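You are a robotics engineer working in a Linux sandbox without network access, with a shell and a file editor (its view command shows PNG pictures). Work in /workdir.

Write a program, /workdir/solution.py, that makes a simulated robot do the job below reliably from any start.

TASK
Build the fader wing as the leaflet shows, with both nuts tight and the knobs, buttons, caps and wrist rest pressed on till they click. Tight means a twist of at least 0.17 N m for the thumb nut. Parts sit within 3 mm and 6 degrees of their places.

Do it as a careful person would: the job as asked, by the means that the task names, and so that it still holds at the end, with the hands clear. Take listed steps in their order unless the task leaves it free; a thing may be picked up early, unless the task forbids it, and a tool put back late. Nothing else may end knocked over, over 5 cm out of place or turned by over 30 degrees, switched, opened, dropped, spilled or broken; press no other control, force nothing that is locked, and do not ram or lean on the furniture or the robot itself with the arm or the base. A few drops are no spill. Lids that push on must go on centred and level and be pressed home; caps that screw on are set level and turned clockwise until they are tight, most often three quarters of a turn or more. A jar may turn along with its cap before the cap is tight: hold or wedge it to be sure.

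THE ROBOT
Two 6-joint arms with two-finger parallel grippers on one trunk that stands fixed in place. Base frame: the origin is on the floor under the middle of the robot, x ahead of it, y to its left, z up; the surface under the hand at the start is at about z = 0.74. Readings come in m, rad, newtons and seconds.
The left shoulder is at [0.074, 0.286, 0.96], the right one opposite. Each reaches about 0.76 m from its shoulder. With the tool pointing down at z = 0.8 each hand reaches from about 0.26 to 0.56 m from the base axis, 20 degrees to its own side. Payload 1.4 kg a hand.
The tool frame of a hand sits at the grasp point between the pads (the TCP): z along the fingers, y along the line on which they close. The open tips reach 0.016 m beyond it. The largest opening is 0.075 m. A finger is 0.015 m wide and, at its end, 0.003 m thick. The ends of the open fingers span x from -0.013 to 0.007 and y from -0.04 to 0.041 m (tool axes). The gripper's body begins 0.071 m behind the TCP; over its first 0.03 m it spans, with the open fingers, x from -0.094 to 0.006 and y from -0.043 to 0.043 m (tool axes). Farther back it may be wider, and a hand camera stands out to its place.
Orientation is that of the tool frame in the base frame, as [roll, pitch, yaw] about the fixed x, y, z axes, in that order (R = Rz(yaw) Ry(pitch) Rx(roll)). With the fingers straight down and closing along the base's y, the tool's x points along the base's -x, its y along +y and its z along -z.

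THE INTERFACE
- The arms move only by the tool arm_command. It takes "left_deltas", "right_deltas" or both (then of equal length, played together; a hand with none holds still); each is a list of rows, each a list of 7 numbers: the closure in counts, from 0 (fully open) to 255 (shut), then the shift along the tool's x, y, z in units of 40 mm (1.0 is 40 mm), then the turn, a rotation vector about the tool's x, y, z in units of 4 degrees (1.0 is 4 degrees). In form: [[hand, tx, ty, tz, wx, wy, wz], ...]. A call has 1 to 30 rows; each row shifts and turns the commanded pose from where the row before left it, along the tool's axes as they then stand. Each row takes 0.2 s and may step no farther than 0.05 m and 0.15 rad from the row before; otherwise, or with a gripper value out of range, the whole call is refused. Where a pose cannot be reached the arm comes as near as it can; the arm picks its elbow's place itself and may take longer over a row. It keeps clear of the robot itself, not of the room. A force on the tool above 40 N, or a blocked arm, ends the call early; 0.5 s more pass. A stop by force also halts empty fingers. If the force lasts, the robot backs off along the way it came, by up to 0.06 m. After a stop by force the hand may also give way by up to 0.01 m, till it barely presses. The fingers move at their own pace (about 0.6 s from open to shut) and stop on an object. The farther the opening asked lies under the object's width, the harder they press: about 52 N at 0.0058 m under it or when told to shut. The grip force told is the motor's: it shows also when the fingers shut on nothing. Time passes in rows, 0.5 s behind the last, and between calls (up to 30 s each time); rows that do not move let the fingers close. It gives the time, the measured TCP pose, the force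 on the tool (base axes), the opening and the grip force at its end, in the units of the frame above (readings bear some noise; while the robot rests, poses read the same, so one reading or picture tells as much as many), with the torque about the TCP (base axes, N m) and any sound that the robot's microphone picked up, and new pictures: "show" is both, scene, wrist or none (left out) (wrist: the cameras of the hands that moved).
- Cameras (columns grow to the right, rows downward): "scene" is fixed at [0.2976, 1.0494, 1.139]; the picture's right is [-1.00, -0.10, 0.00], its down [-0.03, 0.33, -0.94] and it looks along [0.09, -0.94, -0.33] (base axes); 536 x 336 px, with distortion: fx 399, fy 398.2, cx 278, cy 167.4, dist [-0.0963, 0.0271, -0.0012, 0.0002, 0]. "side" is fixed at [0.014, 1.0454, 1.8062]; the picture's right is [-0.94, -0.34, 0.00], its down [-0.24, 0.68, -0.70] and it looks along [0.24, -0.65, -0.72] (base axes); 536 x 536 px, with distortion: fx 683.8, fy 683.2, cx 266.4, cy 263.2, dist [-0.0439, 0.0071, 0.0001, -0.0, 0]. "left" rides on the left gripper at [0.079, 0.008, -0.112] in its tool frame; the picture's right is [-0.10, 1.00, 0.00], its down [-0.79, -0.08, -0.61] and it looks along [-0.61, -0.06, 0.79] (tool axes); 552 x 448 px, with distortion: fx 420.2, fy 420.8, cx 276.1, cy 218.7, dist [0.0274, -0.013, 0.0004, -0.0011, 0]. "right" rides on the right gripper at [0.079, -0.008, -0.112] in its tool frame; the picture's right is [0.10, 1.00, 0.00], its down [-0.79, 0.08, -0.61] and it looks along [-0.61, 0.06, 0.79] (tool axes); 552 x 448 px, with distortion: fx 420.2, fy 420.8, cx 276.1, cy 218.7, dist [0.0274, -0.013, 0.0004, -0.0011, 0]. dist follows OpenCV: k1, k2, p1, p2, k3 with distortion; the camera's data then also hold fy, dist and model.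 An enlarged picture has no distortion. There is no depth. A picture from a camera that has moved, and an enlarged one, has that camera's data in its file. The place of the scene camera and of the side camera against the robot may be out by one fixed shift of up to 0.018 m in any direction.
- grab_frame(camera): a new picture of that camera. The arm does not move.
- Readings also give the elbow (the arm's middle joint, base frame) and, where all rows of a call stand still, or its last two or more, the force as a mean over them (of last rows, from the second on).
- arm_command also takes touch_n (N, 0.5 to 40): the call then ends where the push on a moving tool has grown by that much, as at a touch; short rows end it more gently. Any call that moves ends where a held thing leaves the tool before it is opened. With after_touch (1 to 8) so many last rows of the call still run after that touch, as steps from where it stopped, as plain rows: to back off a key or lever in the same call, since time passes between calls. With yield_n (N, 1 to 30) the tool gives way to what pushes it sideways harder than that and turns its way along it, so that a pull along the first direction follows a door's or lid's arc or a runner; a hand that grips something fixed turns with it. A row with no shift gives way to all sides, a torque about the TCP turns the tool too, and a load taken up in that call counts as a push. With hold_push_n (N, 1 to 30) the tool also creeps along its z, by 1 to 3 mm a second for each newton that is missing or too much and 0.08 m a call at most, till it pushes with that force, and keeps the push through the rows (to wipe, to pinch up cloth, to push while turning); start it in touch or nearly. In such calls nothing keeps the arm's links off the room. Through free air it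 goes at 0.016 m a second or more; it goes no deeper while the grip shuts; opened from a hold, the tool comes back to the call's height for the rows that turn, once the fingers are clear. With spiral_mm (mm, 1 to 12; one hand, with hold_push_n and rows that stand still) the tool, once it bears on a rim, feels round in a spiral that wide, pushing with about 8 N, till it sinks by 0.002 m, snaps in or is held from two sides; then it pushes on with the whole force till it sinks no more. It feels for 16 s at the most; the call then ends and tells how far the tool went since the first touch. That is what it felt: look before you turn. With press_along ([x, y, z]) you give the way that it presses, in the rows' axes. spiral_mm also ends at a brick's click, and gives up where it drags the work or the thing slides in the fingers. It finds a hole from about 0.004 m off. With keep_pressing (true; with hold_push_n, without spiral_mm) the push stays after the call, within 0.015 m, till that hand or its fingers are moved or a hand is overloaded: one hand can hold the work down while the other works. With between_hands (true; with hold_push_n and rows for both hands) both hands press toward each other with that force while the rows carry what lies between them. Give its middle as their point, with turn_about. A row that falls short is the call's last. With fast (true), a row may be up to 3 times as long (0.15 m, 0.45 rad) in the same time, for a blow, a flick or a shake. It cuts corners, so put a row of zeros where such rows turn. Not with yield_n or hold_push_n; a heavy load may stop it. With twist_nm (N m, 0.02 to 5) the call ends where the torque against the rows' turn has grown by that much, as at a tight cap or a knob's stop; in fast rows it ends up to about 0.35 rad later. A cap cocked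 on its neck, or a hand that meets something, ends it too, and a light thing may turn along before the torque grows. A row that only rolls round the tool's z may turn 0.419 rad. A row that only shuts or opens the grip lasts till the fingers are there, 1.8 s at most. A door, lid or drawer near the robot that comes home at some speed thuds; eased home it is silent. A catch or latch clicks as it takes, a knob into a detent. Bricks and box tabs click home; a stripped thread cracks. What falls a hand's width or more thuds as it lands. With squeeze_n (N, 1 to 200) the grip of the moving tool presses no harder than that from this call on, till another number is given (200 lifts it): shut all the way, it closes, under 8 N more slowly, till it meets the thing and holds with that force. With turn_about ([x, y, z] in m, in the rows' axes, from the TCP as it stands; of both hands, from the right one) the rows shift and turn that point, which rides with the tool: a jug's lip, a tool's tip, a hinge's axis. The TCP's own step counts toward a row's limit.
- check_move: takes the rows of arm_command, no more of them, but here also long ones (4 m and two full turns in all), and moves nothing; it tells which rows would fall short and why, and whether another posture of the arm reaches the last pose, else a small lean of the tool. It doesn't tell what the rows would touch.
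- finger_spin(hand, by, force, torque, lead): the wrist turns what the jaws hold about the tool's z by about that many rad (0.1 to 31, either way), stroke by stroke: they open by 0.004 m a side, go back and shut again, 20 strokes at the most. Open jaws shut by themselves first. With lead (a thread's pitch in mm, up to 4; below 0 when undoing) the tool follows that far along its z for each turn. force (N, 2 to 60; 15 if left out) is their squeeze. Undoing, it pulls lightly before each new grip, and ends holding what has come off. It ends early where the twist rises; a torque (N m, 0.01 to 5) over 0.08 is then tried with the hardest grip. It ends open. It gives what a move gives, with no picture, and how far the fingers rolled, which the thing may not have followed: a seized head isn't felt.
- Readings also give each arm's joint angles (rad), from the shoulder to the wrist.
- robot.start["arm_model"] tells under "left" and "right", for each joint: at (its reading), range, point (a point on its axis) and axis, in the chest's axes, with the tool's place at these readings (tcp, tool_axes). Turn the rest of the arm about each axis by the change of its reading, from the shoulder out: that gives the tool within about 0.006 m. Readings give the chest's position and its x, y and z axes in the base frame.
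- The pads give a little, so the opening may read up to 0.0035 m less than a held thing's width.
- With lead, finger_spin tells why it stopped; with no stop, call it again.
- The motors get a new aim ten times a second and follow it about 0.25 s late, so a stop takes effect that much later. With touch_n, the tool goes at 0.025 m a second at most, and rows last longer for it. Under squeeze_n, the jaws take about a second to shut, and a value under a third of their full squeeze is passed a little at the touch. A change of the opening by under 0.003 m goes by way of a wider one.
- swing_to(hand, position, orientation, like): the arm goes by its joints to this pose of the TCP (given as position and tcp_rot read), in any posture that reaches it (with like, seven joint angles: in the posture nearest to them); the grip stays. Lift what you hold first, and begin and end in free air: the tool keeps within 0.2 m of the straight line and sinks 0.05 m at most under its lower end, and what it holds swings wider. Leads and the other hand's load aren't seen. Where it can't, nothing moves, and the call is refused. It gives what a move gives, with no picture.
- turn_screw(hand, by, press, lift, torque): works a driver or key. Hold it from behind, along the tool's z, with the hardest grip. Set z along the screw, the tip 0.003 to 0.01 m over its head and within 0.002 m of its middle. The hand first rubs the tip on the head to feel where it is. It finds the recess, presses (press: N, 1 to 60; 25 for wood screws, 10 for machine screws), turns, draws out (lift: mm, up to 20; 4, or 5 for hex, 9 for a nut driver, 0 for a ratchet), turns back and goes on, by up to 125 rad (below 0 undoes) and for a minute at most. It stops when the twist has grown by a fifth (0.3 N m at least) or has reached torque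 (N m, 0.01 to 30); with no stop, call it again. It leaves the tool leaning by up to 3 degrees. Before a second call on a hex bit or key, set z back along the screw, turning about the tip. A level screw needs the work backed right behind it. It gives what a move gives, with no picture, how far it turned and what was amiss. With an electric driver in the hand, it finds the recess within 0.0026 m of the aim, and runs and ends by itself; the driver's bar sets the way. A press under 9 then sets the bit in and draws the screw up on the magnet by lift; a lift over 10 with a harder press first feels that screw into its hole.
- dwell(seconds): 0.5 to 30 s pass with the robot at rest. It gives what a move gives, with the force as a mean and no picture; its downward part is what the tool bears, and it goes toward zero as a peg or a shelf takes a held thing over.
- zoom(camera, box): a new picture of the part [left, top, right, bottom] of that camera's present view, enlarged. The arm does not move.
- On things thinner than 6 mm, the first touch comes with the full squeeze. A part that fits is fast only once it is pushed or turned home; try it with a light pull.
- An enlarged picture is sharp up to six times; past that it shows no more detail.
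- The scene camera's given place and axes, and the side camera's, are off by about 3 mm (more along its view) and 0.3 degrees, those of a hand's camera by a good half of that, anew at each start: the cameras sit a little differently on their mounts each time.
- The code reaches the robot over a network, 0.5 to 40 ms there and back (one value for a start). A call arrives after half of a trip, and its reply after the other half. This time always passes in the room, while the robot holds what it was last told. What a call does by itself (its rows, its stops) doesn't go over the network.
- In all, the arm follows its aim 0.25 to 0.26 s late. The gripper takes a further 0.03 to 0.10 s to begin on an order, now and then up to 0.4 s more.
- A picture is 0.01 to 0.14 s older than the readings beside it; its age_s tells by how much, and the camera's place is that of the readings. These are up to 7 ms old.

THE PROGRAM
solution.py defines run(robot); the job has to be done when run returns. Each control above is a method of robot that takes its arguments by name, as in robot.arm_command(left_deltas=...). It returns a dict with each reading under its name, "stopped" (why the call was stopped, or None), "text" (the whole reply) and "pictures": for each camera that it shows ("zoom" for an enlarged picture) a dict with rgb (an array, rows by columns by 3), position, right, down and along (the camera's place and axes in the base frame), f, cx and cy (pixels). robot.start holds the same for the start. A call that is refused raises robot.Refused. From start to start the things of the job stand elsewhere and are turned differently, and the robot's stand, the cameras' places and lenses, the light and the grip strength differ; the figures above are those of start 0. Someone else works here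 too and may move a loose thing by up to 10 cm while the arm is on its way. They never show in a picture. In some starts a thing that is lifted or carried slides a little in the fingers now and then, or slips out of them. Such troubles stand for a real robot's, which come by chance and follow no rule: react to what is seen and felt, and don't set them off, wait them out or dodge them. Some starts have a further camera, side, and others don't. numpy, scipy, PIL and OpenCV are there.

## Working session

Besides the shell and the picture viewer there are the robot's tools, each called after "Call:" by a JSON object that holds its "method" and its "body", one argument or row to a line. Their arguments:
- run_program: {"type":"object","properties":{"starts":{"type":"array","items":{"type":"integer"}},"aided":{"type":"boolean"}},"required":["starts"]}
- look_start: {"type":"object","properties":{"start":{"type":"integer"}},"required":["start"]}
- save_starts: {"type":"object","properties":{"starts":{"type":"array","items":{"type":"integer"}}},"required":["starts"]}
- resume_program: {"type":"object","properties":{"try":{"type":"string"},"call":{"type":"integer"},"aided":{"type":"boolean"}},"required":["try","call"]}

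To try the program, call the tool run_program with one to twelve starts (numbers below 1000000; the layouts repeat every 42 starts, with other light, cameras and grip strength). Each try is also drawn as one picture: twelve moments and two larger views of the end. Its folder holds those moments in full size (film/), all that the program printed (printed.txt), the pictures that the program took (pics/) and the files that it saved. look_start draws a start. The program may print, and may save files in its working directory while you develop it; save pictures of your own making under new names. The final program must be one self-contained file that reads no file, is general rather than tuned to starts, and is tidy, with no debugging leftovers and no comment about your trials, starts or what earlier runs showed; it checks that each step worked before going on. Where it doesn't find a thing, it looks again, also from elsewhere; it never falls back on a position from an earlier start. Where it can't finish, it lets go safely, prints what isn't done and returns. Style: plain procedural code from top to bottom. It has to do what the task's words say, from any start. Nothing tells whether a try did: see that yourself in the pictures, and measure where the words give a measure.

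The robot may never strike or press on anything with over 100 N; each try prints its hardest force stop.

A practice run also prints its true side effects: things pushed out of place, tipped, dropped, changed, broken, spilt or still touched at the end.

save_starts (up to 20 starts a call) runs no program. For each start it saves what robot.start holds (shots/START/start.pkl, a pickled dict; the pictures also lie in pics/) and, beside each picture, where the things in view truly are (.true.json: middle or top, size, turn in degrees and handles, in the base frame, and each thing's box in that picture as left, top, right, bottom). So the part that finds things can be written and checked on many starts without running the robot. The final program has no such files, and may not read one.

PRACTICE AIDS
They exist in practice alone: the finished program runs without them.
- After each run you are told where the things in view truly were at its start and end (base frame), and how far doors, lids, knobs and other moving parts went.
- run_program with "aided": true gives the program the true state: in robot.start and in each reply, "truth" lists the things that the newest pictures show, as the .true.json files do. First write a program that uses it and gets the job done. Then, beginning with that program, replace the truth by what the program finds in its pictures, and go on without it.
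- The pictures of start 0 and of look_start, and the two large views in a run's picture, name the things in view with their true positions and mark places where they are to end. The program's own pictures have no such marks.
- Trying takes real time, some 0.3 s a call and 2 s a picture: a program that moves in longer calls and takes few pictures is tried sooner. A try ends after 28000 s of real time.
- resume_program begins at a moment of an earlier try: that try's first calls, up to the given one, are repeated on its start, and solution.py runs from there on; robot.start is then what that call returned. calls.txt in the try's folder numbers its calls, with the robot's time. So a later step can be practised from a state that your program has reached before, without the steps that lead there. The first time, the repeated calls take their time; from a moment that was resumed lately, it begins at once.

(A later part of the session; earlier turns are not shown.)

```bash
cd /workdir && wc -l src/* && cat src/a_head.py src/c_arm.py
```

```text
   82 src/a_head.py
  137 src/b_shapes.py
  253 src/c_arm.py
  173 src/d_vision.py
  147 src/e_moves.py
  330 src/f_find.py
  148 src/g_grasp.py
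  464 src/h_work.py
 1734 total
"""Builds the fader wing with two soft arms and their hand cameras.

Poses are 4 x 4 matrices in the base frame, in metres; the shapes of things are given in millimetres.
"""
import contextlib
import functools
import itertools

import cv2
import numpy as np
from scipy.optimize import least_squares
from scipy.spatial import ConvexHull
from scipy.spatial.transform import Rotation

MM = 0.001
DEGREE = np.pi / 180
X, Y, Z = np.eye(3)
inv = np.linalg.inv
norm = np.linalg.norm


# ---------------------------------------------------------------- geometry

def pose(rotation=np.eye(3), position=(0, 0, 0)):
    result = np.eye(4)
    result[:3, :3], result[:3, 3] = rotation, position
    return result


def turn(vector):
    return cv2.Rodrigues(np.asarray(vector, float))[0]


def turn_vector(rotation):
    return Rotation.from_matrix(rotation).as_rotvec()


def unit(vectors):
    return vectors / (norm(vectors, axis=-1, keepdims=True) + 1e-12)


def swing_between(first, second):
    """The shortest turn that takes one direction to another."""
    axis = np.cross(first, second)
    return unit(axis) * np.arctan2(norm(axis), first @ second)


def carry(frame, points):
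    return points @ frame[:3, :3].T + frame[:3, 3]


def shifted(frame, shift):
    return pose(frame[:3, :3], frame[:3, 3] + shift)


def turned(frame, vector, pivot):
    rotation = turn(vector)
    return pose(rotation, pivot - rotation @ pivot) @ frame


def difference(first, second):
    """The shift and the turn that lead from one pose to another."""
    return second[:3, 3] - first[:3, 3], turn_vector(second[:3, :3] @ first[:3, :3].T)


def straight(first, second, step, angle=0.1):
    """Evenly spaced poses after the first, up to the second."""
    shift, vector = difference(first, second)
    count = int(max(norm(shift) / step, norm(vector) / angle)) + 1
    return [pose(turn(vector * share) @ first[:3, :3], first[:3, 3] + shift * share)
            for share in np.arange(1, count + 1) / count]


def heading(vector):
    return np.arctan2(vector[1], vector[0])


def pointing_down(yaw, pitch=0.0, roll=0.0):
    """Tool axes with the camera looking toward yaw; pitch lowers the camera's side of the hand."""
    return turn(Z * yaw) @ turn(Y * (np.pi - pitch)) @ turn(X * roll)


# ---------------------------------------------------------------- the arms

SHOULDER, UPPER_ARM, FOREARM, WRIST = 0.02, 0.264, np.hypot(0.245, 0.06), 0.0739
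FOREARM_BEND = np.arctan2(0.06, 0.245)
WRIST_TO_TCP = np.array([0.044, 0.0, 0.1663])
PAD = np.array([0.001, 0.0, 0.011])                          # where the fingertips hold a thing, from the TCP
JOINT_LOW = np.array([-2.5, -1.45, 0.42, -1.49, -1.48, -2.02])
JOINT_HIGH = np.array([2.5, 2.0, 2.9, 1.49, 1.48, 2.02])
LINK_WEIGHTS = 9.81 * np.array([0.0, 1.3, 1.0, 0.45, 0.4, 0.7])
STIFFNESS = np.array([80.0, 80.0, 80.0, 10.0, 10.0, 10.0])   # N m per rad that a motor trails its aim
FLEX = np.array([0.0, 1.7, 1.5, 11.0, 6.0, 0.0]) * 1e-3      # rad per N m that the readings miss
PLAY = np.array([2.5, 0.9, 0.9, 1.3, 1.3, 0.8]) * 1e-3       # rad that a pulling motor runs ahead of its joint
FRICTION = np.array([5.5, 10.5, 10, 11, 13, 10]) * 1e-3      # rad of lead that keeps an unloaded joint moving
DROOP = np.array([0.0, 0.35, 0.6, 0.0, 0.0, 0.0]) * 1e-3     # rad per N m that a joint rests below its aim


def chain(joints):
    """Points on the joint axes, these axes and the tool's pose, from the arm's foot."""
    swing = turn(Z * joints[0])
    pitches = np.cumsum(joints[1:4]) - [0, FOREARM_BEND, 0]
    links = np.c_[np.sin(pitches), np.zeros(3), np.cos(pitches)] * [[UPPER_ARM], [FOREARM], [WRIST]]
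    points = np.cumsum([0 * X, SHOULDER * X, *links, 0 * X], axis=0) @ swing.T
    wrist = swing @ turn(Y * pitches[2])
    axes = wrist @ turn(X * joints[4]) @ turn(Z * joints[5])
    return (points, np.array([Z, *[swing[:, 1]] * 3, wrist[:, 0], axes[:, 2]]),
            pose(axes, points[5] + axes @ WRIST_TO_TCP))


def solve_chain(tool):
    """The joint angles that give a tool pose, from the arm's foot, with the elbow up."""
    wrist = tool[:3, 3] - tool[:3, :3] @ WRIST_TO_TCP
    swing = heading(wrist)
    axes = turn(-Z * swing) @ tool[:3, :3]
    pitch = np.arctan2(axes[0, 2], axes[2, 2]) % (2 * np.pi)
    out, up = norm(wrist[:2]) - SHOULDER - WRIST * np.sin(pitch), wrist[2] - WRIST * np.cos(pitch)
    elbow = np.arccos(np.clip((out ** 2 + up ** 2 - UPPER_ARM ** 2 - FOREARM ** 2) / (2 * UPPER_ARM * FOREARM), -1, 1))
    lean = np.arctan2(out, up) - np.arctan2(FOREARM * np.sin(elbow), UPPER_ARM + FOREARM * np.cos(elbow))
    return np.array([swing, lean, elbow + FOREARM_BEND, pitch - lean - elbow - FOREARM_BEND,
                     -np.arcsin(np.clip(axes[1, 2], -1, 1)), np.arctan2(axes[1, 0], axes[1, 1])])


def burden(joints):
    """The torque of the arm's own weight on each joint."""
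    points, axes, tool = chain(joints)
    middles = np.vstack([(points[:4] + points[1:5]) / 2, points[5] + [[0, 0, 0.02], [0.015, 0, 0.08]] @ tool[:3, :3].T])
    levers = ((middles[None] - points[:, None]) * np.cross(-Z, axes)[:, None]).sum(2)
    return np.triu(levers) @ LINK_WEIGHTS


def read_pose(reply, side):
    return pose(Rotation.from_euler("xyz", reply[side + "_tcp_rot"]).as_matrix(), reply[side + "_position"])


def camera_pose(picture):
    axes = Rotation.from_matrix(np.c_[picture["right"], picture["down"], picture["along"]])
    return pose(axes.as_matrix(), picture["position"])


def new_arm(robot, side):
    start = robot.start
    mount = inv(read_pose(start, side)) @ camera_pose(start["pictures"][side])
    foot = np.add(start["chest position"], np.multiply(start["arm_model"][side]["point"][0], [1, 1, 0]))
    arm = {"robot": robot, "side": side, "foot": foot, "lens": start["pictures"][side], "read_mount": mount,
           "mount": mount, "base": pose(position=foot), "fitted_base": pose(position=foot),
           "offsets": np.zeros(6), "sightings": [], "pad_middle": 0.0, "load": 0.0,
           "sticking": np.full((2, 6), 1.55), "closure": 0, "heard": "", "parked": False, "shunned": []}
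    take_reply(arm, start)
    arm["aim"] = arm["joints"]
    return arm


def take_reply(arm, reply):
    side = arm["side"]
    arm["joints"] = solve_chain(shifted(read_pose(reply, side), -arm["foot"]))
    arm["width"] = reply[side + "_gripper_width"]
    arm["heard"] += str(reply.get("heard", ""))
    arm["reply"] = reply
    set_load(arm, arm["load"])


def set_load(arm, newtons):
    """Reckons the joints' friction, droop and bending with a weight in the hand."""
    arm["load"], torques = newtons, burden(arm["joints"])
    carried = newtons * joint_rates(arm, true_pose(arm, arm["joints"])[:3, 3])[:, 2]
    arm["friction"] = FRICTION + 1.15e-3 * np.abs(torques - carried)
    arm["droop"] = carried / STIFFNESS - DROOP * torques
    arm["bend"] = -FLEX * carried


def lost_motion(arm):
    """How far the joints lag behind their readings by gear play and under a load."""
    return PLAY * np.tanh(2.5 * (arm["aim"] - arm["joints"] - arm["droop"]) / arm["friction"]) - arm["bend"]


def true_pose(arm, joints):
    return arm["base"] @ chain(joints + arm["offsets"] + FLEX * burden(joints))[2]


def tool_pose(arm):
    """Where the tool truly is."""
    return true_pose(arm, arm["joints"] - lost_motion(arm))


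def joints_for(arm, tool):
    joints = solve_chain(inv(arm["base"]) @ tool) - arm["offsets"]
    return joints - FLEX * burden(joints)


def reach_margin(arm, tool):
    joints = joints_for(arm, tool)
    return min((joints - JOINT_LOW).min(), (JOINT_HIGH - joints).min())


def rows_through(arm, poses):
    steps = [inv(first) @ second for first, second in zip([chain(arm["aim"])[2], *poses], poses)]
    return [[arm["closure"], *np.r_[step[:3, 3] / 0.04, turn_vector(step[:3, :3]) / (4 * DEGREE)].round(9).tolist()]
            for step in steps]


def send(arm, aims, **options):
    """Aims the motors at these joint angles in turn. Tells whether the call ran to its end."""
    aims = np.clip(aims, JOINT_LOW - 0.035, JOINT_HIGH + 0.035)
    corners = [chain(aim)[2] for aim in [arm["aim"], *aims]]
    rows = rows_through(arm, [tool for pair in zip(corners, corners[1:]) for tool in straight(*pair, 0.048, 0.145)])
    arm["aim"] = aims[-1]
    before = arm["joints"]  #dev
    for first in range(0, len(rows), 30):
        reply = arm["robot"].arm_command(**{arm["side"] + "_deltas": rows[first:first + 30]}, **options)
        take_reply(arm, reply)
        if reply["stopped"] or "out of reach" in reply["text"]:
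            renew_aim(arm, arm["joints"])
            return False
    keep("send", side=arm["side"], aims=aims, before=before, after=arm["joints"], reply={k: v for k, v in reply.items() if k.startswith(arm["side"] + "_")})  #dev
    return True


def renew_aim(arm, aim):
    """Tells the motors their aim outright: the steps from aim to aim drift, and a stop of either arm cancels them."""
    side, tool = arm["side"], shifted(chain(aim)[2], arm["foot"])
    arm["aim"] = aim
    with contextlib.suppress(arm["robot"].Refused):
        take_reply(arm, arm["robot"].swing_to(hand=side, position=tool[:3, 3].tolist(),
                                              orientation=Rotation.from_matrix(tool[:3, :3]).as_euler("xyz").tolist(),
                                              like=list(arm["reply"][side + "_joint angles"])))
        note("renewed", (aim - arm["joints"]) * 1000, level=2)


def robot_allows(arm, tool):
    """Asks the robot whether the hand can come down to a pose, with some room to spare, without meeting the trunk."""
    last = [joints_for(arm, shifted(tool, [-0.005, 0, height])) for height in (0.1, 0.05, -0.005)]
    path = [*np.linspace(arm["aim"], np.clip(last[0], JOINT_LOW, JOINT_HIGH), 6)[1:], *last[1:]]
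    rows = rows_through(arm, [chain(np.clip(joints, JOINT_LOW, JOINT_HIGH))[2] for joints in path])
    return arm["side"] + " hand would fall short" not in arm["robot"].check_move(**{arm["side"] + "_deltas": rows})


def present(arm):
    return arm["joints"] - lost_motion(arm)


def at_ease(arm):
    """The aim at which no motor pulls on its joint."""
    return arm["joints"] + arm["droop"]


def drive(arm, goals, **options):
    """Takes the joints through the goals, each led by as much as its friction needs."""
    last, ways, aims = present(arm), np.zeros(6), []
    for goal in goals:
        moving = np.abs(goal - last) > 0.001
        ways, last = np.where(moving, np.sign(goal - last), ways), np.where(moving, goal, last)
        aims.append(last - arm["bend"] + arm["droop"] + ways * arm["friction"])
    return send(arm, aims + aims[-1:] * 2, **options)


def glide(arm, *goals, step=0.008):
    """Moves the tool on straight lines through the goals."""
    legs = zip([tool_pose(arm), *goals], goals)
    return drive(arm, [joints_for(arm, tool) for leg in legs for tool in straight(*leg, step, 0.06)])


def joint_rates(arm, point):
    """For each joint, how a point that rides on the tool shifts and turns with it."""
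    points, axes, _ = chain(arm["joints"] + arm["offsets"])
    return np.c_[np.cross(axes, point - carry(arm["base"], points)), axes]


def nudge(arm, change):
    """Moves joints by less than they jump when they break loose, with a short tug. Learns how hard each sticks."""
    before, ways, ease = present(arm), np.sign(change), at_ease(arm)
    cells = (ways > 0).astype(int), np.arange(6)
    send(arm, [ease + ways * arm["sticking"][cells] * arm["friction"] + 1.6 * change, ease, ease])
    short = ways * (change + before - present(arm)) / arm["friction"]
    arm["sticking"][cells] = np.clip(arm["sticking"][cells] + np.clip(short, -0.3, 0.3), 1, [3, 1.9, 3, 3, 3, 3])
    note("nudge", change * 1000, (present(arm) - before) * 1000, arm["sticking"][cells], level=2)


def line_up(arm, held, goal, tolerance, gap=0.0):
    """Nudges a frame that rides on the tool till a dip of the shoulder by the gap would bring it to the goal.

    The tolerances are sideways, in height and in yaw. Gives the distance that is left.
    """
    sticking, misses = arm["sticking"].copy(), []
    while True:
        now = tool_pose(arm) @ held
        shift, vector = difference(now, goal)
        rates = joint_rates(arm, now[:3, 3])[:, [0, 1, 2, 5]]
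        along_arc = np.eye(4) - np.outer([0, 0, 1, 0], rates[1] * [1, 1, 0, 0] / rates[1, 2])
        miss, rates = np.r_[shift, vector[2]] @ along_arc + [0, 0, gap, 0], rates @ along_arc
        note("line_up", miss * 1000, vector[:2] * 1000, level=2)
        misses.append(norm(miss[:3]))
        wrong = np.array([norm(miss[:2]), abs(miss[2]), abs(miss[3])]) > tolerance
        if not wrong.any():
            return misses[-1]
        if len(misses) > 10 or (len(misses) > 3 and min(misses[-3:]) > max(0.002, 0.75 * misses[-4])):
            arm["sticking"] = sticking
            return misses[-1]
        joints, rows = ([1, 3, 4, 5], [0, 1, 2, 3]) if wrong[1] else ([3, 4, 5], [0, 1, 3])
        change = np.zeros(6)
        change[joints] = np.linalg.lstsq(rates[joints][:, rows].T, miss[rows], rcond=0.02)[0]
        nudge(arm, np.clip(change, -0.014, 0.014) * (np.abs(change) > [0, 0, 0, 0.0006, 0.0008, tolerance[2] / 2]))


def dip(arm, depth):
    """Lowers the hand by the shoulder alone, which keeps the other joints where they were nudged."""
    shoulder = np.eye(6)[1]
    lead = depth / -joint_rates(arm, tool_pose(arm)[:3, 3])[1, 2]
    send(arm, [at_ease(arm) + shoulder * (1.3 * arm["friction"] + lead * share) for share in (0.3, 0.6, 1, 1)])


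def height_over(arm, tool):
    return (tool_pose(arm) - tool)[2, 3]


def press(arm, goal, force, sway=1.0, rows=7):
    """Presses the tool down toward a pose beneath it. A sway of 1 just shakes the wrist free of its friction."""
    goal = shifted(goal, Z * height_over(arm, goal))
    aim = joints_for(arm, goal) - arm["bend"] + arm["droop"] + arm["friction"] * [0, 1, 0, 0, 0, 0]
    aim -= force * joint_rates(arm, carry(goal, PAD))[:, 2] / STIFFNESS
    waves = np.sin(np.arange(rows)[:, None] * [1.05, 1.57, 1.57, 0.85, 1.25, 1.05] + [1.57, 0, 3.14, 0, 4.71, 0.5])
    return send(arm, [(arm["aim"] + aim) / 2, *(aim + waves * arm["friction"] * [1, 0.3, 0.3, sway, sway, sway]), aim])


def feel_round(arm):
    """Lets the tool seek an opening beneath it, in a spiral."""
    send(arm, [arm["aim"]] * 4, hold_push_n=5, spiral_mm=7, press_along=(-tool_pose(arm)[2, :3]).tolist())
    renew_aim(arm, at_ease(arm))


def set_opening(arm, width):
    arm["closure"] = int(np.clip(255 * (1 - width / 0.075), 0, 255))
    send(arm, [at_ease(arm)] * 3, squeeze_n=200)
```

```bash
cd /workdir && cat src/e_moves.py
```

```text
# ---------------------------------------------------------------- moving about

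def travel(arm, goal, height, obstacles=None):
    """Brings the tool to a pose by way of the given height, drawing it in where obstacles are in the way."""
    arm["base"] = arm["fitted_base"]
    start = tool_pose(arm)
    above = [shifted(tool, Z * max(height - tool[2, 3], 0)) for tool in (start, goal)]
    first, last = (joints_for(arm, tool) for tool in above)
    routes = []
    for detour in ([0, 0, 0], [0.04, 0, 0.03], [-0.05, 0, 0.03], [0, 0, 0.08], [-0.1, 0, 0.08]):
        count = int(norm((last - first) * [1, 1, 1, 0.8, 0.8, 0.6]) / 0.07 + norm(detour) / 0.012) + 1
        poses = []
        for share in np.arange(1, count + 1) / count:
            tool = true_pose(arm, first + (last - first) * share)
            tool[2, 3] = above[0][2, 3] + (above[1][2, 3] - above[0][2, 3]) * share
            poses.append(shifted(tool, np.multiply(detour, min(4 * share, 4 - 4 * share, 1))))
        room = 1 if obstacles is None else min(clearance(obstacles, hand_at(tool, arm["width"])) for tool in poses)
        routes.append((min(room, 0.015), poses))
        if room > 0.015:
            break
    poses = straight(start, above[0], 0.02) + max(routes, key=lambda route: route[0])[1] + straight(above[1], goal, 0.015)
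    arm["parked"] = False
    arrived = drive(arm, [joints_for(arm, tool) for tool in poses])
    renew_aim(arm, arm["aim"])
    return arrived


def park(arm):
    if not arm["parked"]:
        outward = 0.9 if arm["side"] == "left" else -0.25
        travel(arm, pose(pointing_down(outward, 0.2), arm["foot"] + turn(Z * outward) @ [0.27, 0, 0]), 0.92)
    arm["parked"] = True


def take_arm(world, side):
    """Gives one arm, with the other out of its way."""
    park(world["right" if side == "left" else "left"])
    return world[side]


def viewpoint(arm, point, axes, distance):
    """The tool pose from which the camera sees a point clear of the fingers."""
    return pose(axes, point - axes @ carry(arm["mount"], unit(np.array([0, -0.19, 1])) * distance))


def leaning(arm, point, yaw, outward, sideways=0.0):
    """Tool axes for work at a point, told in degrees from the way in which the arm reaches for it."""
    return (turn(Z * heading(point - arm["foot"])) @ turn(-Y * outward * DEGREE) @ turn(X * sideways * DEGREE)
            @ pointing_down(yaw * DEGREE))


# ---------------------------------------------------------------- learning an arm's errors

TABLE, BOARD = 0.74, 0.749
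SIGHTING_POSTURES = ((0, 15, 0, 0.38), (55, 25, 15, 0.33), (100, 5, -12, 0.24), (35, -8, -20, 0.23),
                     (0, 35, 0, 0.27), (-35, 0, 20, 0.25), (-100, 25, 12, 0.28), (-70, 10, -15, 0.36),
                     (0, 0, 0, 0.21), (80, 40, -45, 0.36), (-80, 40, 45, 0.36))


def find_chassis(arm):
    """Searches the table for the chassis. Gives its rough pose, or None."""
    for yaws in (np.arange(-15, 16, 5), np.arange(-180, 180, 5)):
        for y in (0.2, 0.4, 0.0):
            middle = np.array([0.42, y, BOARD])
            travel(arm, overlook(arm, middle, [0.4]), 0.92)
            view = look(arm)
            found, score = search_view(view, CHASSIS, yaws)
            note("chassis", float(score), found[:3, 3] * 1000, turn_vector(found[:3, :3]) * 1000)
            if score > 0.7:
                arm["sightings"].append((view["joints"], inv(view["camera"]) @ found))
                return fit_arm(arm, pose(turn(Z * heading(found[:3, 0])), [*found[:2, 3], BOARD]), 0.05)
    return None


def search_view(view, shape, yaws):
    """Searches a whole view for a large thing that lies flat on the board, at one of these yaws in degrees."""
    middle = on_level(view, view["centre"] - [0, 60], BOARD)
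    guesses = [pose(turn(Z * yaw * DEGREE), middle + shift) for shift in block(*[(-0.08, 0, 0.08)] * 2, [0]) for yaw in yaws]
    return best_fit(view, shape, slide(view, shape, guesses, 0.06)[:8], 0.012)


def best_fit(view, shape, guesses, reach):
    found, _ = max((track(view, shape, guess, reach) for guess in guesses), key=lambda fit: fit[1])
    return track(view, shape, found, reach / 4, count=1000)


def fit_arm(arm, chassis, leeway):
    """Finds the joint offsets, foot and camera mount that explain the arm's sightings of the chassis.

    Gives the pose of the chassis, which may be out by leeway metres.
    """
    spread = np.repeat([0.015, 0.05, 0.01, 0.002, 0.01, 0.002, 0.004, leeway, 2 * leeway], [1, 5, 2, 1, 2, 3, 3, 2, 1])

    def adopt(values):
        arm["offsets"] = values[:6]
        arm["base"] = arm["fitted_base"] = pose(turn([*values[9:11], 0]), arm["foot"] + values[6:9])
        arm["mount"] = arm["read_mount"] @ pose(turn(values[14:17]), values[11:14])
        return chassis @ pose(turn(Z * values[19]), [*values[17:19], 0])

    def misfit(scaled):
        place = adopt(scaled * spread)
        gaps = [difference(place, true_pose(arm, joints) @ arm["mount"] @ seen) for joints, seen in arm["sightings"]]
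        return np.r_[scaled, 1.5 * np.arcsinh(np.array(gaps) / [[MM], [0.0045]]).ravel()]

    result = least_squares(misfit, np.zeros(20), method="lm", xtol=1e-3)
    note("fit_arm", arm["side"], len(arm["sightings"]), result.x * spread * 1000, float(result.fun[20:].std()), level=2)
    return adopt(result.x * spread)


def calibrate(arm, chassis, leeway):
    """Looks at the chassis from many postures and fits the arm to what it sees."""
    for yaw, outward, sideways, distance in SIGHTING_POSTURES:
        middle = carry(chassis, Z * 25 * MM)
        choices = [viewpoint(arm, middle, leaning(arm, middle, yaw, outward + more, sideways), distance + farther)
                   for farther in (0, 0.05, 0.1, 0.15) for more in (0, 10, -10, 20, 30)]
        choices = [tool for tool in choices if reach_margin(arm, tool) > 0.05 and in_open_air(tool)]
        if not choices:
            continue
        travel(arm, choices[0], BOARD + 0.13)
        view = look(arm)
        doubt = 0.09 if not arm["sightings"] else 0.06 if len(arm["sightings"]) < 3 else 0.02
        eye = view["camera"][:3, 3]
        guesses = [turned(chassis, unit(middle - eye) * roll, eye) for roll in np.linspace(-2, 2, 9) * doubt]
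        found, score = best_fit(view, CHASSIS, slide(view, CHASSIS, guesses, doubt)[:3], 0.01)
        note("sighting", float(score), np.r_[difference(chassis, found)] * 1000, level=2)
        if score > 0.68:
            arm["sightings"].append((view["joints"], inv(view["camera"]) @ found))
            chassis = fit_arm(arm, chassis, leeway)
    return chassis


def in_open_air(tool):
    points = carry(tool, np.array([[0, 40, 16], [0, -40, 16], [-95, 60, -60], [-95, -60, -60], [100, 0, -115]]) * MM)
    return ((points > [0.18, -0.38, BOARD + 0.09]) & (points < [0.57, 0.75, 2])).all()


def overlook(arm, point, distances):
    """A tool pose from which the camera looks down on a point as steeply as it can, or None."""
    for slant, distance in itertools.product(range(0, 50, 7), distances):
        cameras = [leaning(arm, point, roll, slant) for roll in range(0, 360, 15)]
        choices = [pose(axes @ turn(-0.17 * X), point - axes[:, 2] * distance) @ inv(arm["mount"]) for axes in cameras]
        choices = [tool for tool in choices if in_open_air(tool) and reach_margin(arm, tool) > 0.04]
        if choices:
            return min(choices, key=lambda tool: norm(joints_for(arm, tool) - arm["joints"] * [1, 1, 1, 1, 0.5, 0.5]))
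    return None
```

```bash
cd /workdir && cat src/d_vision.py
```

```text
# ---------------------------------------------------------------- fitting shapes to pictures

def project(view, points):
    seen = carry(inv(view["camera"]), points)
    return seen[..., :2] / np.maximum(seen[..., 2:], 0.005) * view["f"] + view["centre"]


def rays(view, pixels):
    flat = (np.asarray(pixels, float) - view["centre"]) / view["f"]
    return unit(np.concatenate([flat, np.ones_like(flat[..., :1])], axis=-1) @ view["camera"][:3, :3].T)


def on_level(view, pixels, height):
    """Where the sight lines through these pixels meet a level plane."""
    ray, eye = rays(view, pixels), view["camera"][:3, 3]
    return eye + ray * (height - eye[2]) / np.minimum(ray[..., 2:], -0.05)


def silhouette(view, solids, frame):
    mask = np.zeros(view["rgb"].shape[:2], np.uint8)
    for solid in solids:
        corners = np.clip(project(view, carry(frame, solid * MM)), -3e4, 3e4)
        cv2.fillConvexPoly(mask, cv2.convexHull(corners.astype(np.int32)), 1)
    return mask > 0


def in_view(view, points, border=4):
    pixels = project(view, points)
    inside = ((pixels > border) & (pixels < np.array(view["rgb"].shape[1::-1]) - border - 1)).all(1)
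    columns, rows = (pixels * inside[:, None]).astype(int).T
    return inside & ~view["covered"][rows, columns]


def look(arm, point=None, span=None):
    """A picture from the arm's camera: its whole view, or enlarged to show span metres around a point."""
    lens = arm["lens"]
    size = np.array(lens["rgb"].shape[1::-1])
    middle, half = size / 2, size / 2
    if point is not None:
        seen = carry(inv(tool_pose(arm) @ arm["mount"]), point)
        half = half * np.clip(lens["f"] * span / seen[2] / size[1], 1 / 6, 1)
        middle = np.clip(seen[:2] / seen[2] * lens["f"] + [lens["cx"], lens["cy"]], half, size - half)
    corners = np.clip(np.r_[middle - half, middle + half], 0, np.r_[size, size])
    picture = arm["robot"].zoom(camera=arm["side"], box=corners.tolist())["pictures"]["zoom"]
    joints = solve_chain(shifted(camera_pose(picture) @ inv(arm["read_mount"]), -arm["foot"])) - lost_motion(arm)
    tool = true_pose(arm, joints)
    view = {"rgb": picture["rgb"], "f": picture["f"], "centre": np.array([picture["cx"], picture["cy"]]),
            "joints": joints, "tool": tool, "camera": tool @ arm["mount"]}
    view["covered"] = silhouette(view, finger_solids(arm["width"] / MM - 0.5), tool)
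    keep_view(arm, view)  #dev
    return view


def hidden(shape, eye, points):
    """Which of these points the shape's own solids hide from the eye."""
    normals = shape["planes"][:, :3].T
    slope = unit(eye - points).astype(np.float32) @ normals
    slope[np.abs(slope) < 1e-7] = 1e-7
    meet = -(points.astype(np.float32) @ normals + shape["planes"][:, 3] + 0.05 * MM) / slope
    enter = np.maximum.reduceat(np.where(slope < 0, meet, 0), shape["first_planes"], axis=1)
    leave = np.minimum.reduceat(np.where(slope > 0, meet, 9), shape["first_planes"], axis=1)
    return (np.maximum(enter, 0.4 * MM) < leave).any(1)


def outline(view, shape, frame, count=300, among=True):
    """Points on the edges that a shape shows in a view, and the edges' directions, in the shape's frame."""
    eye = carry(inv(frame), view["camera"][:3, 3])
    facing = ((eye - shape["ends"][:, :1]) * shape["sides"]).sum(2) > 0
    edges = np.flatnonzero(((facing[:, 0] != facing[:, 1]) | (facing[:, 0] & shape["sharp"])) & among)
    starts, ends = shape["ends"][edges].transpose(1, 0, 2)
    lengths = norm(unit(starts - eye) - unit(ends - eye), axis=1) * view["f"] + 1e-9
    along = np.cumsum(lengths)
    marks = np.arange(0.5, lengths.sum(), 3.0)
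    edge = np.searchsorted(along, marks)
    ways = (starts - ends)[edge]
    points = ends[edge] + ways * ((along[edge] - marks) / lengths[edge])[:, None]
    chosen = np.flatnonzero(in_view(view, carry(frame, points)))
    chosen = chosen[::len(chosen) // count + 1]
    chosen = chosen[~hidden(shape, eye, points[chosen])]
    view["dev_edge"] = (edges[edge][chosen], ((along[edge] - marks) / lengths[edge])[chosen])  #dev
    return points[chosen], unit(ways[chosen])


def vivid(image, blur):
    """A smoothed picture with stronger colours, so that shadows count for less."""
    fine, coarse = (cv2.GaussianBlur(image.astype(np.float32), (0, 0), sigma) for sigma in (blur, 1.6 * blur))
    return np.maximum(fine + 1.5 * (coarse - coarse.mean(2, keepdims=True)), 0)


def find_edges(view, points, ways, reach):
    """Looks across each expected edge: the way across, the pixels to the edge found and its weight."""
    if "smooth" not in view:
        view["smooth"] = vivid(view["rgb"], 0.7)
    pixels = project(view, points)
    along = unit(project(view, points + 0.1 * MM * ways) - pixels)
    across = along[:, ::-1] * [1, -1]
    steps = np.arange(-reach - 1.5, reach + 1.6, 0.5)
    spots = pixels[:, None] + steps[:, None] * across[:, None]
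    profile = sum(cv2.remap(view["smooth"], (spots + aside * along[:, None]).astype(np.float32), None,
                            cv2.INTER_LINEAR, borderMode=cv2.BORDER_REPLICATE) for aside in (-1.5, 0, 1.5)) / 3
    contrast = norm(profile[:, 4:] - profile[:, :-4], axis=2) / (profile.mean((1, 2)) + 25)[:, None]
    peaks = (contrast[:, 1:-1] >= contrast[:, 2:]) & (contrast[:, 1:-1] > np.maximum(contrast[:, :-2], 0.06))
    best = (peaks * np.sqrt(contrast[:, 1:-1]) * np.exp(-(steps[3:-3] / reach) ** 2)).argmax(1)
    rows = np.arange(len(best))
    before, top, after = (contrast[rows, best + k] for k in range(3))
    weights = peaks[rows, best] * np.minimum(top / 0.25, 1)
    gaps = steps[best + 3] + 0.25 * (before - after) / (before - 2 * top + after - 1e-9)
    return across, np.where(weights > 0, gaps, 0), weights


def pixel_rates(view, points, across):
    """How many pixels each point moves across its edge for a metre of shift."""
    seen = carry(inv(view["camera"]), points)
    rates = np.c_[across, -(across * seen[:, :2]).sum(1) / seen[:, 2]] * (view["f"] / seen[:, 2:])
    return rates @ view["camera"][:3, :3].T


def track(view, shape, guess, reach, slack=(0.02, 0.02, 0.02, 0.1, 0.1, 0.1), count=300):
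    """Moves a shape until its edges lie on the picture's, from up to reach metres off.

    slack tells how far the guess may be out, along and about the base axes.
    Gives the pose and the share of the edges that were found there.
    """
    frame = guess
    pixels = np.clip(reach * view["f"] / norm(guess[:3, 3] - view["camera"][:3, 3]), 3, 40)
    for stage, width in enumerate(np.r_[np.geomspace(pixels, 2.5, int(3 * np.log(pixels / 2.5)) + 2), 2.5]):
        if stage % 2 == 0:
            samples, ways = outline(view, shape, frame, count)
        if len(samples) < 12:
            return guess, 0.0
        points = carry(frame, samples)
        across, gaps, weights = find_edges(view, points, ways @ frame[:3, :3].T, width)
        rates = pixel_rates(view, points, across)
        rates = np.c_[rates, np.cross(points - frame[:3, 3], rates)]
        hold, drift, step = (width / np.array(slack)) ** 2, np.r_[difference(guess, frame)], np.zeros(6)
        for share in (1, 0.6, 0.35, 0.25):
            trust = weights / (1 + ((gaps - rates @ step) / (width * share)) ** 2) ** 2
            step = np.linalg.solve(rates.T * trust @ rates + np.diag(hold), rates.T @ (trust * gaps) - hold * drift)
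        frame = shifted(turned(frame, step[3:], frame[:3, 3]), step[:3])
    return frame, np.mean((weights > 0) & (np.abs(gaps - rates @ step) < 1.2))


def edge_maps(image):
    """For eight directions, how strongly each pixel lies on an edge across that direction."""
    level = np.log(vivid(image, 0.5) + 25)
    right, down = cv2.Sobel(level, -1, 1, 0) / 4, cv2.Sobel(level, -1, 0, 1) / 4
    slopes = [norm(right * np.cos(angle) + down * np.sin(angle), axis=2) for angle in np.arange(8) * np.pi / 8]
    return [cv2.GaussianBlur(np.clip((slopes[k] - slopes[k - 4]) / 0.3, -0.3, 1).astype(np.float32), (0, 0), 1)
            for k in range(8)]


def slide(view, shape, guesses, reach):
    """Slides each guess over the picture, as a turn of the camera would. Gives the matches, the best first."""
    density = view["f"] / norm(guesses[0][:3, 3] - view["camera"][:3, 3])
    scale = min(0.5, 1.3 / MM / density)
    radius = int(reach * density * scale) + 1
    small = cv2.resize(view["rgb"], None, fx=scale, fy=scale, interpolation=cv2.INTER_AREA)
    maps = [np.pad(layer, (radius, radius + 1)) for layer in edge_maps(small)]
    matches = []
    for guess in guesses:
        samples, ways = outline(view, shape, guess, 600 if len(shape["marks"]) > 2 else 100)
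        pixels = project(view, carry(guess, samples))
        along = project(view, carry(guess, samples + 0.1 * MM * ways)) - pixels
        layers = np.round(np.arctan2(-along[:, 0], along[:, 1]) / np.pi * 8).astype(int) % 8
        votes = np.zeros((2 * radius + 1,) * 2, np.float32)
        for (column, row), layer in zip((pixels * scale).astype(int), layers):
            votes += maps[layer][row:row + len(votes), column:column + len(votes)]
        down, right = (np.array(np.unravel_index(votes.argmax(), votes.shape)) - radius) / scale / view["f"]
        matches.append((votes.max() / (len(samples) + 20),
                        turned(guess, view["camera"][:3, :3] @ [-down, right, 0], view["camera"][:3, 3])))
    return [frame for _, frame in sorted(matches, key=lambda match: -match[0])]
```

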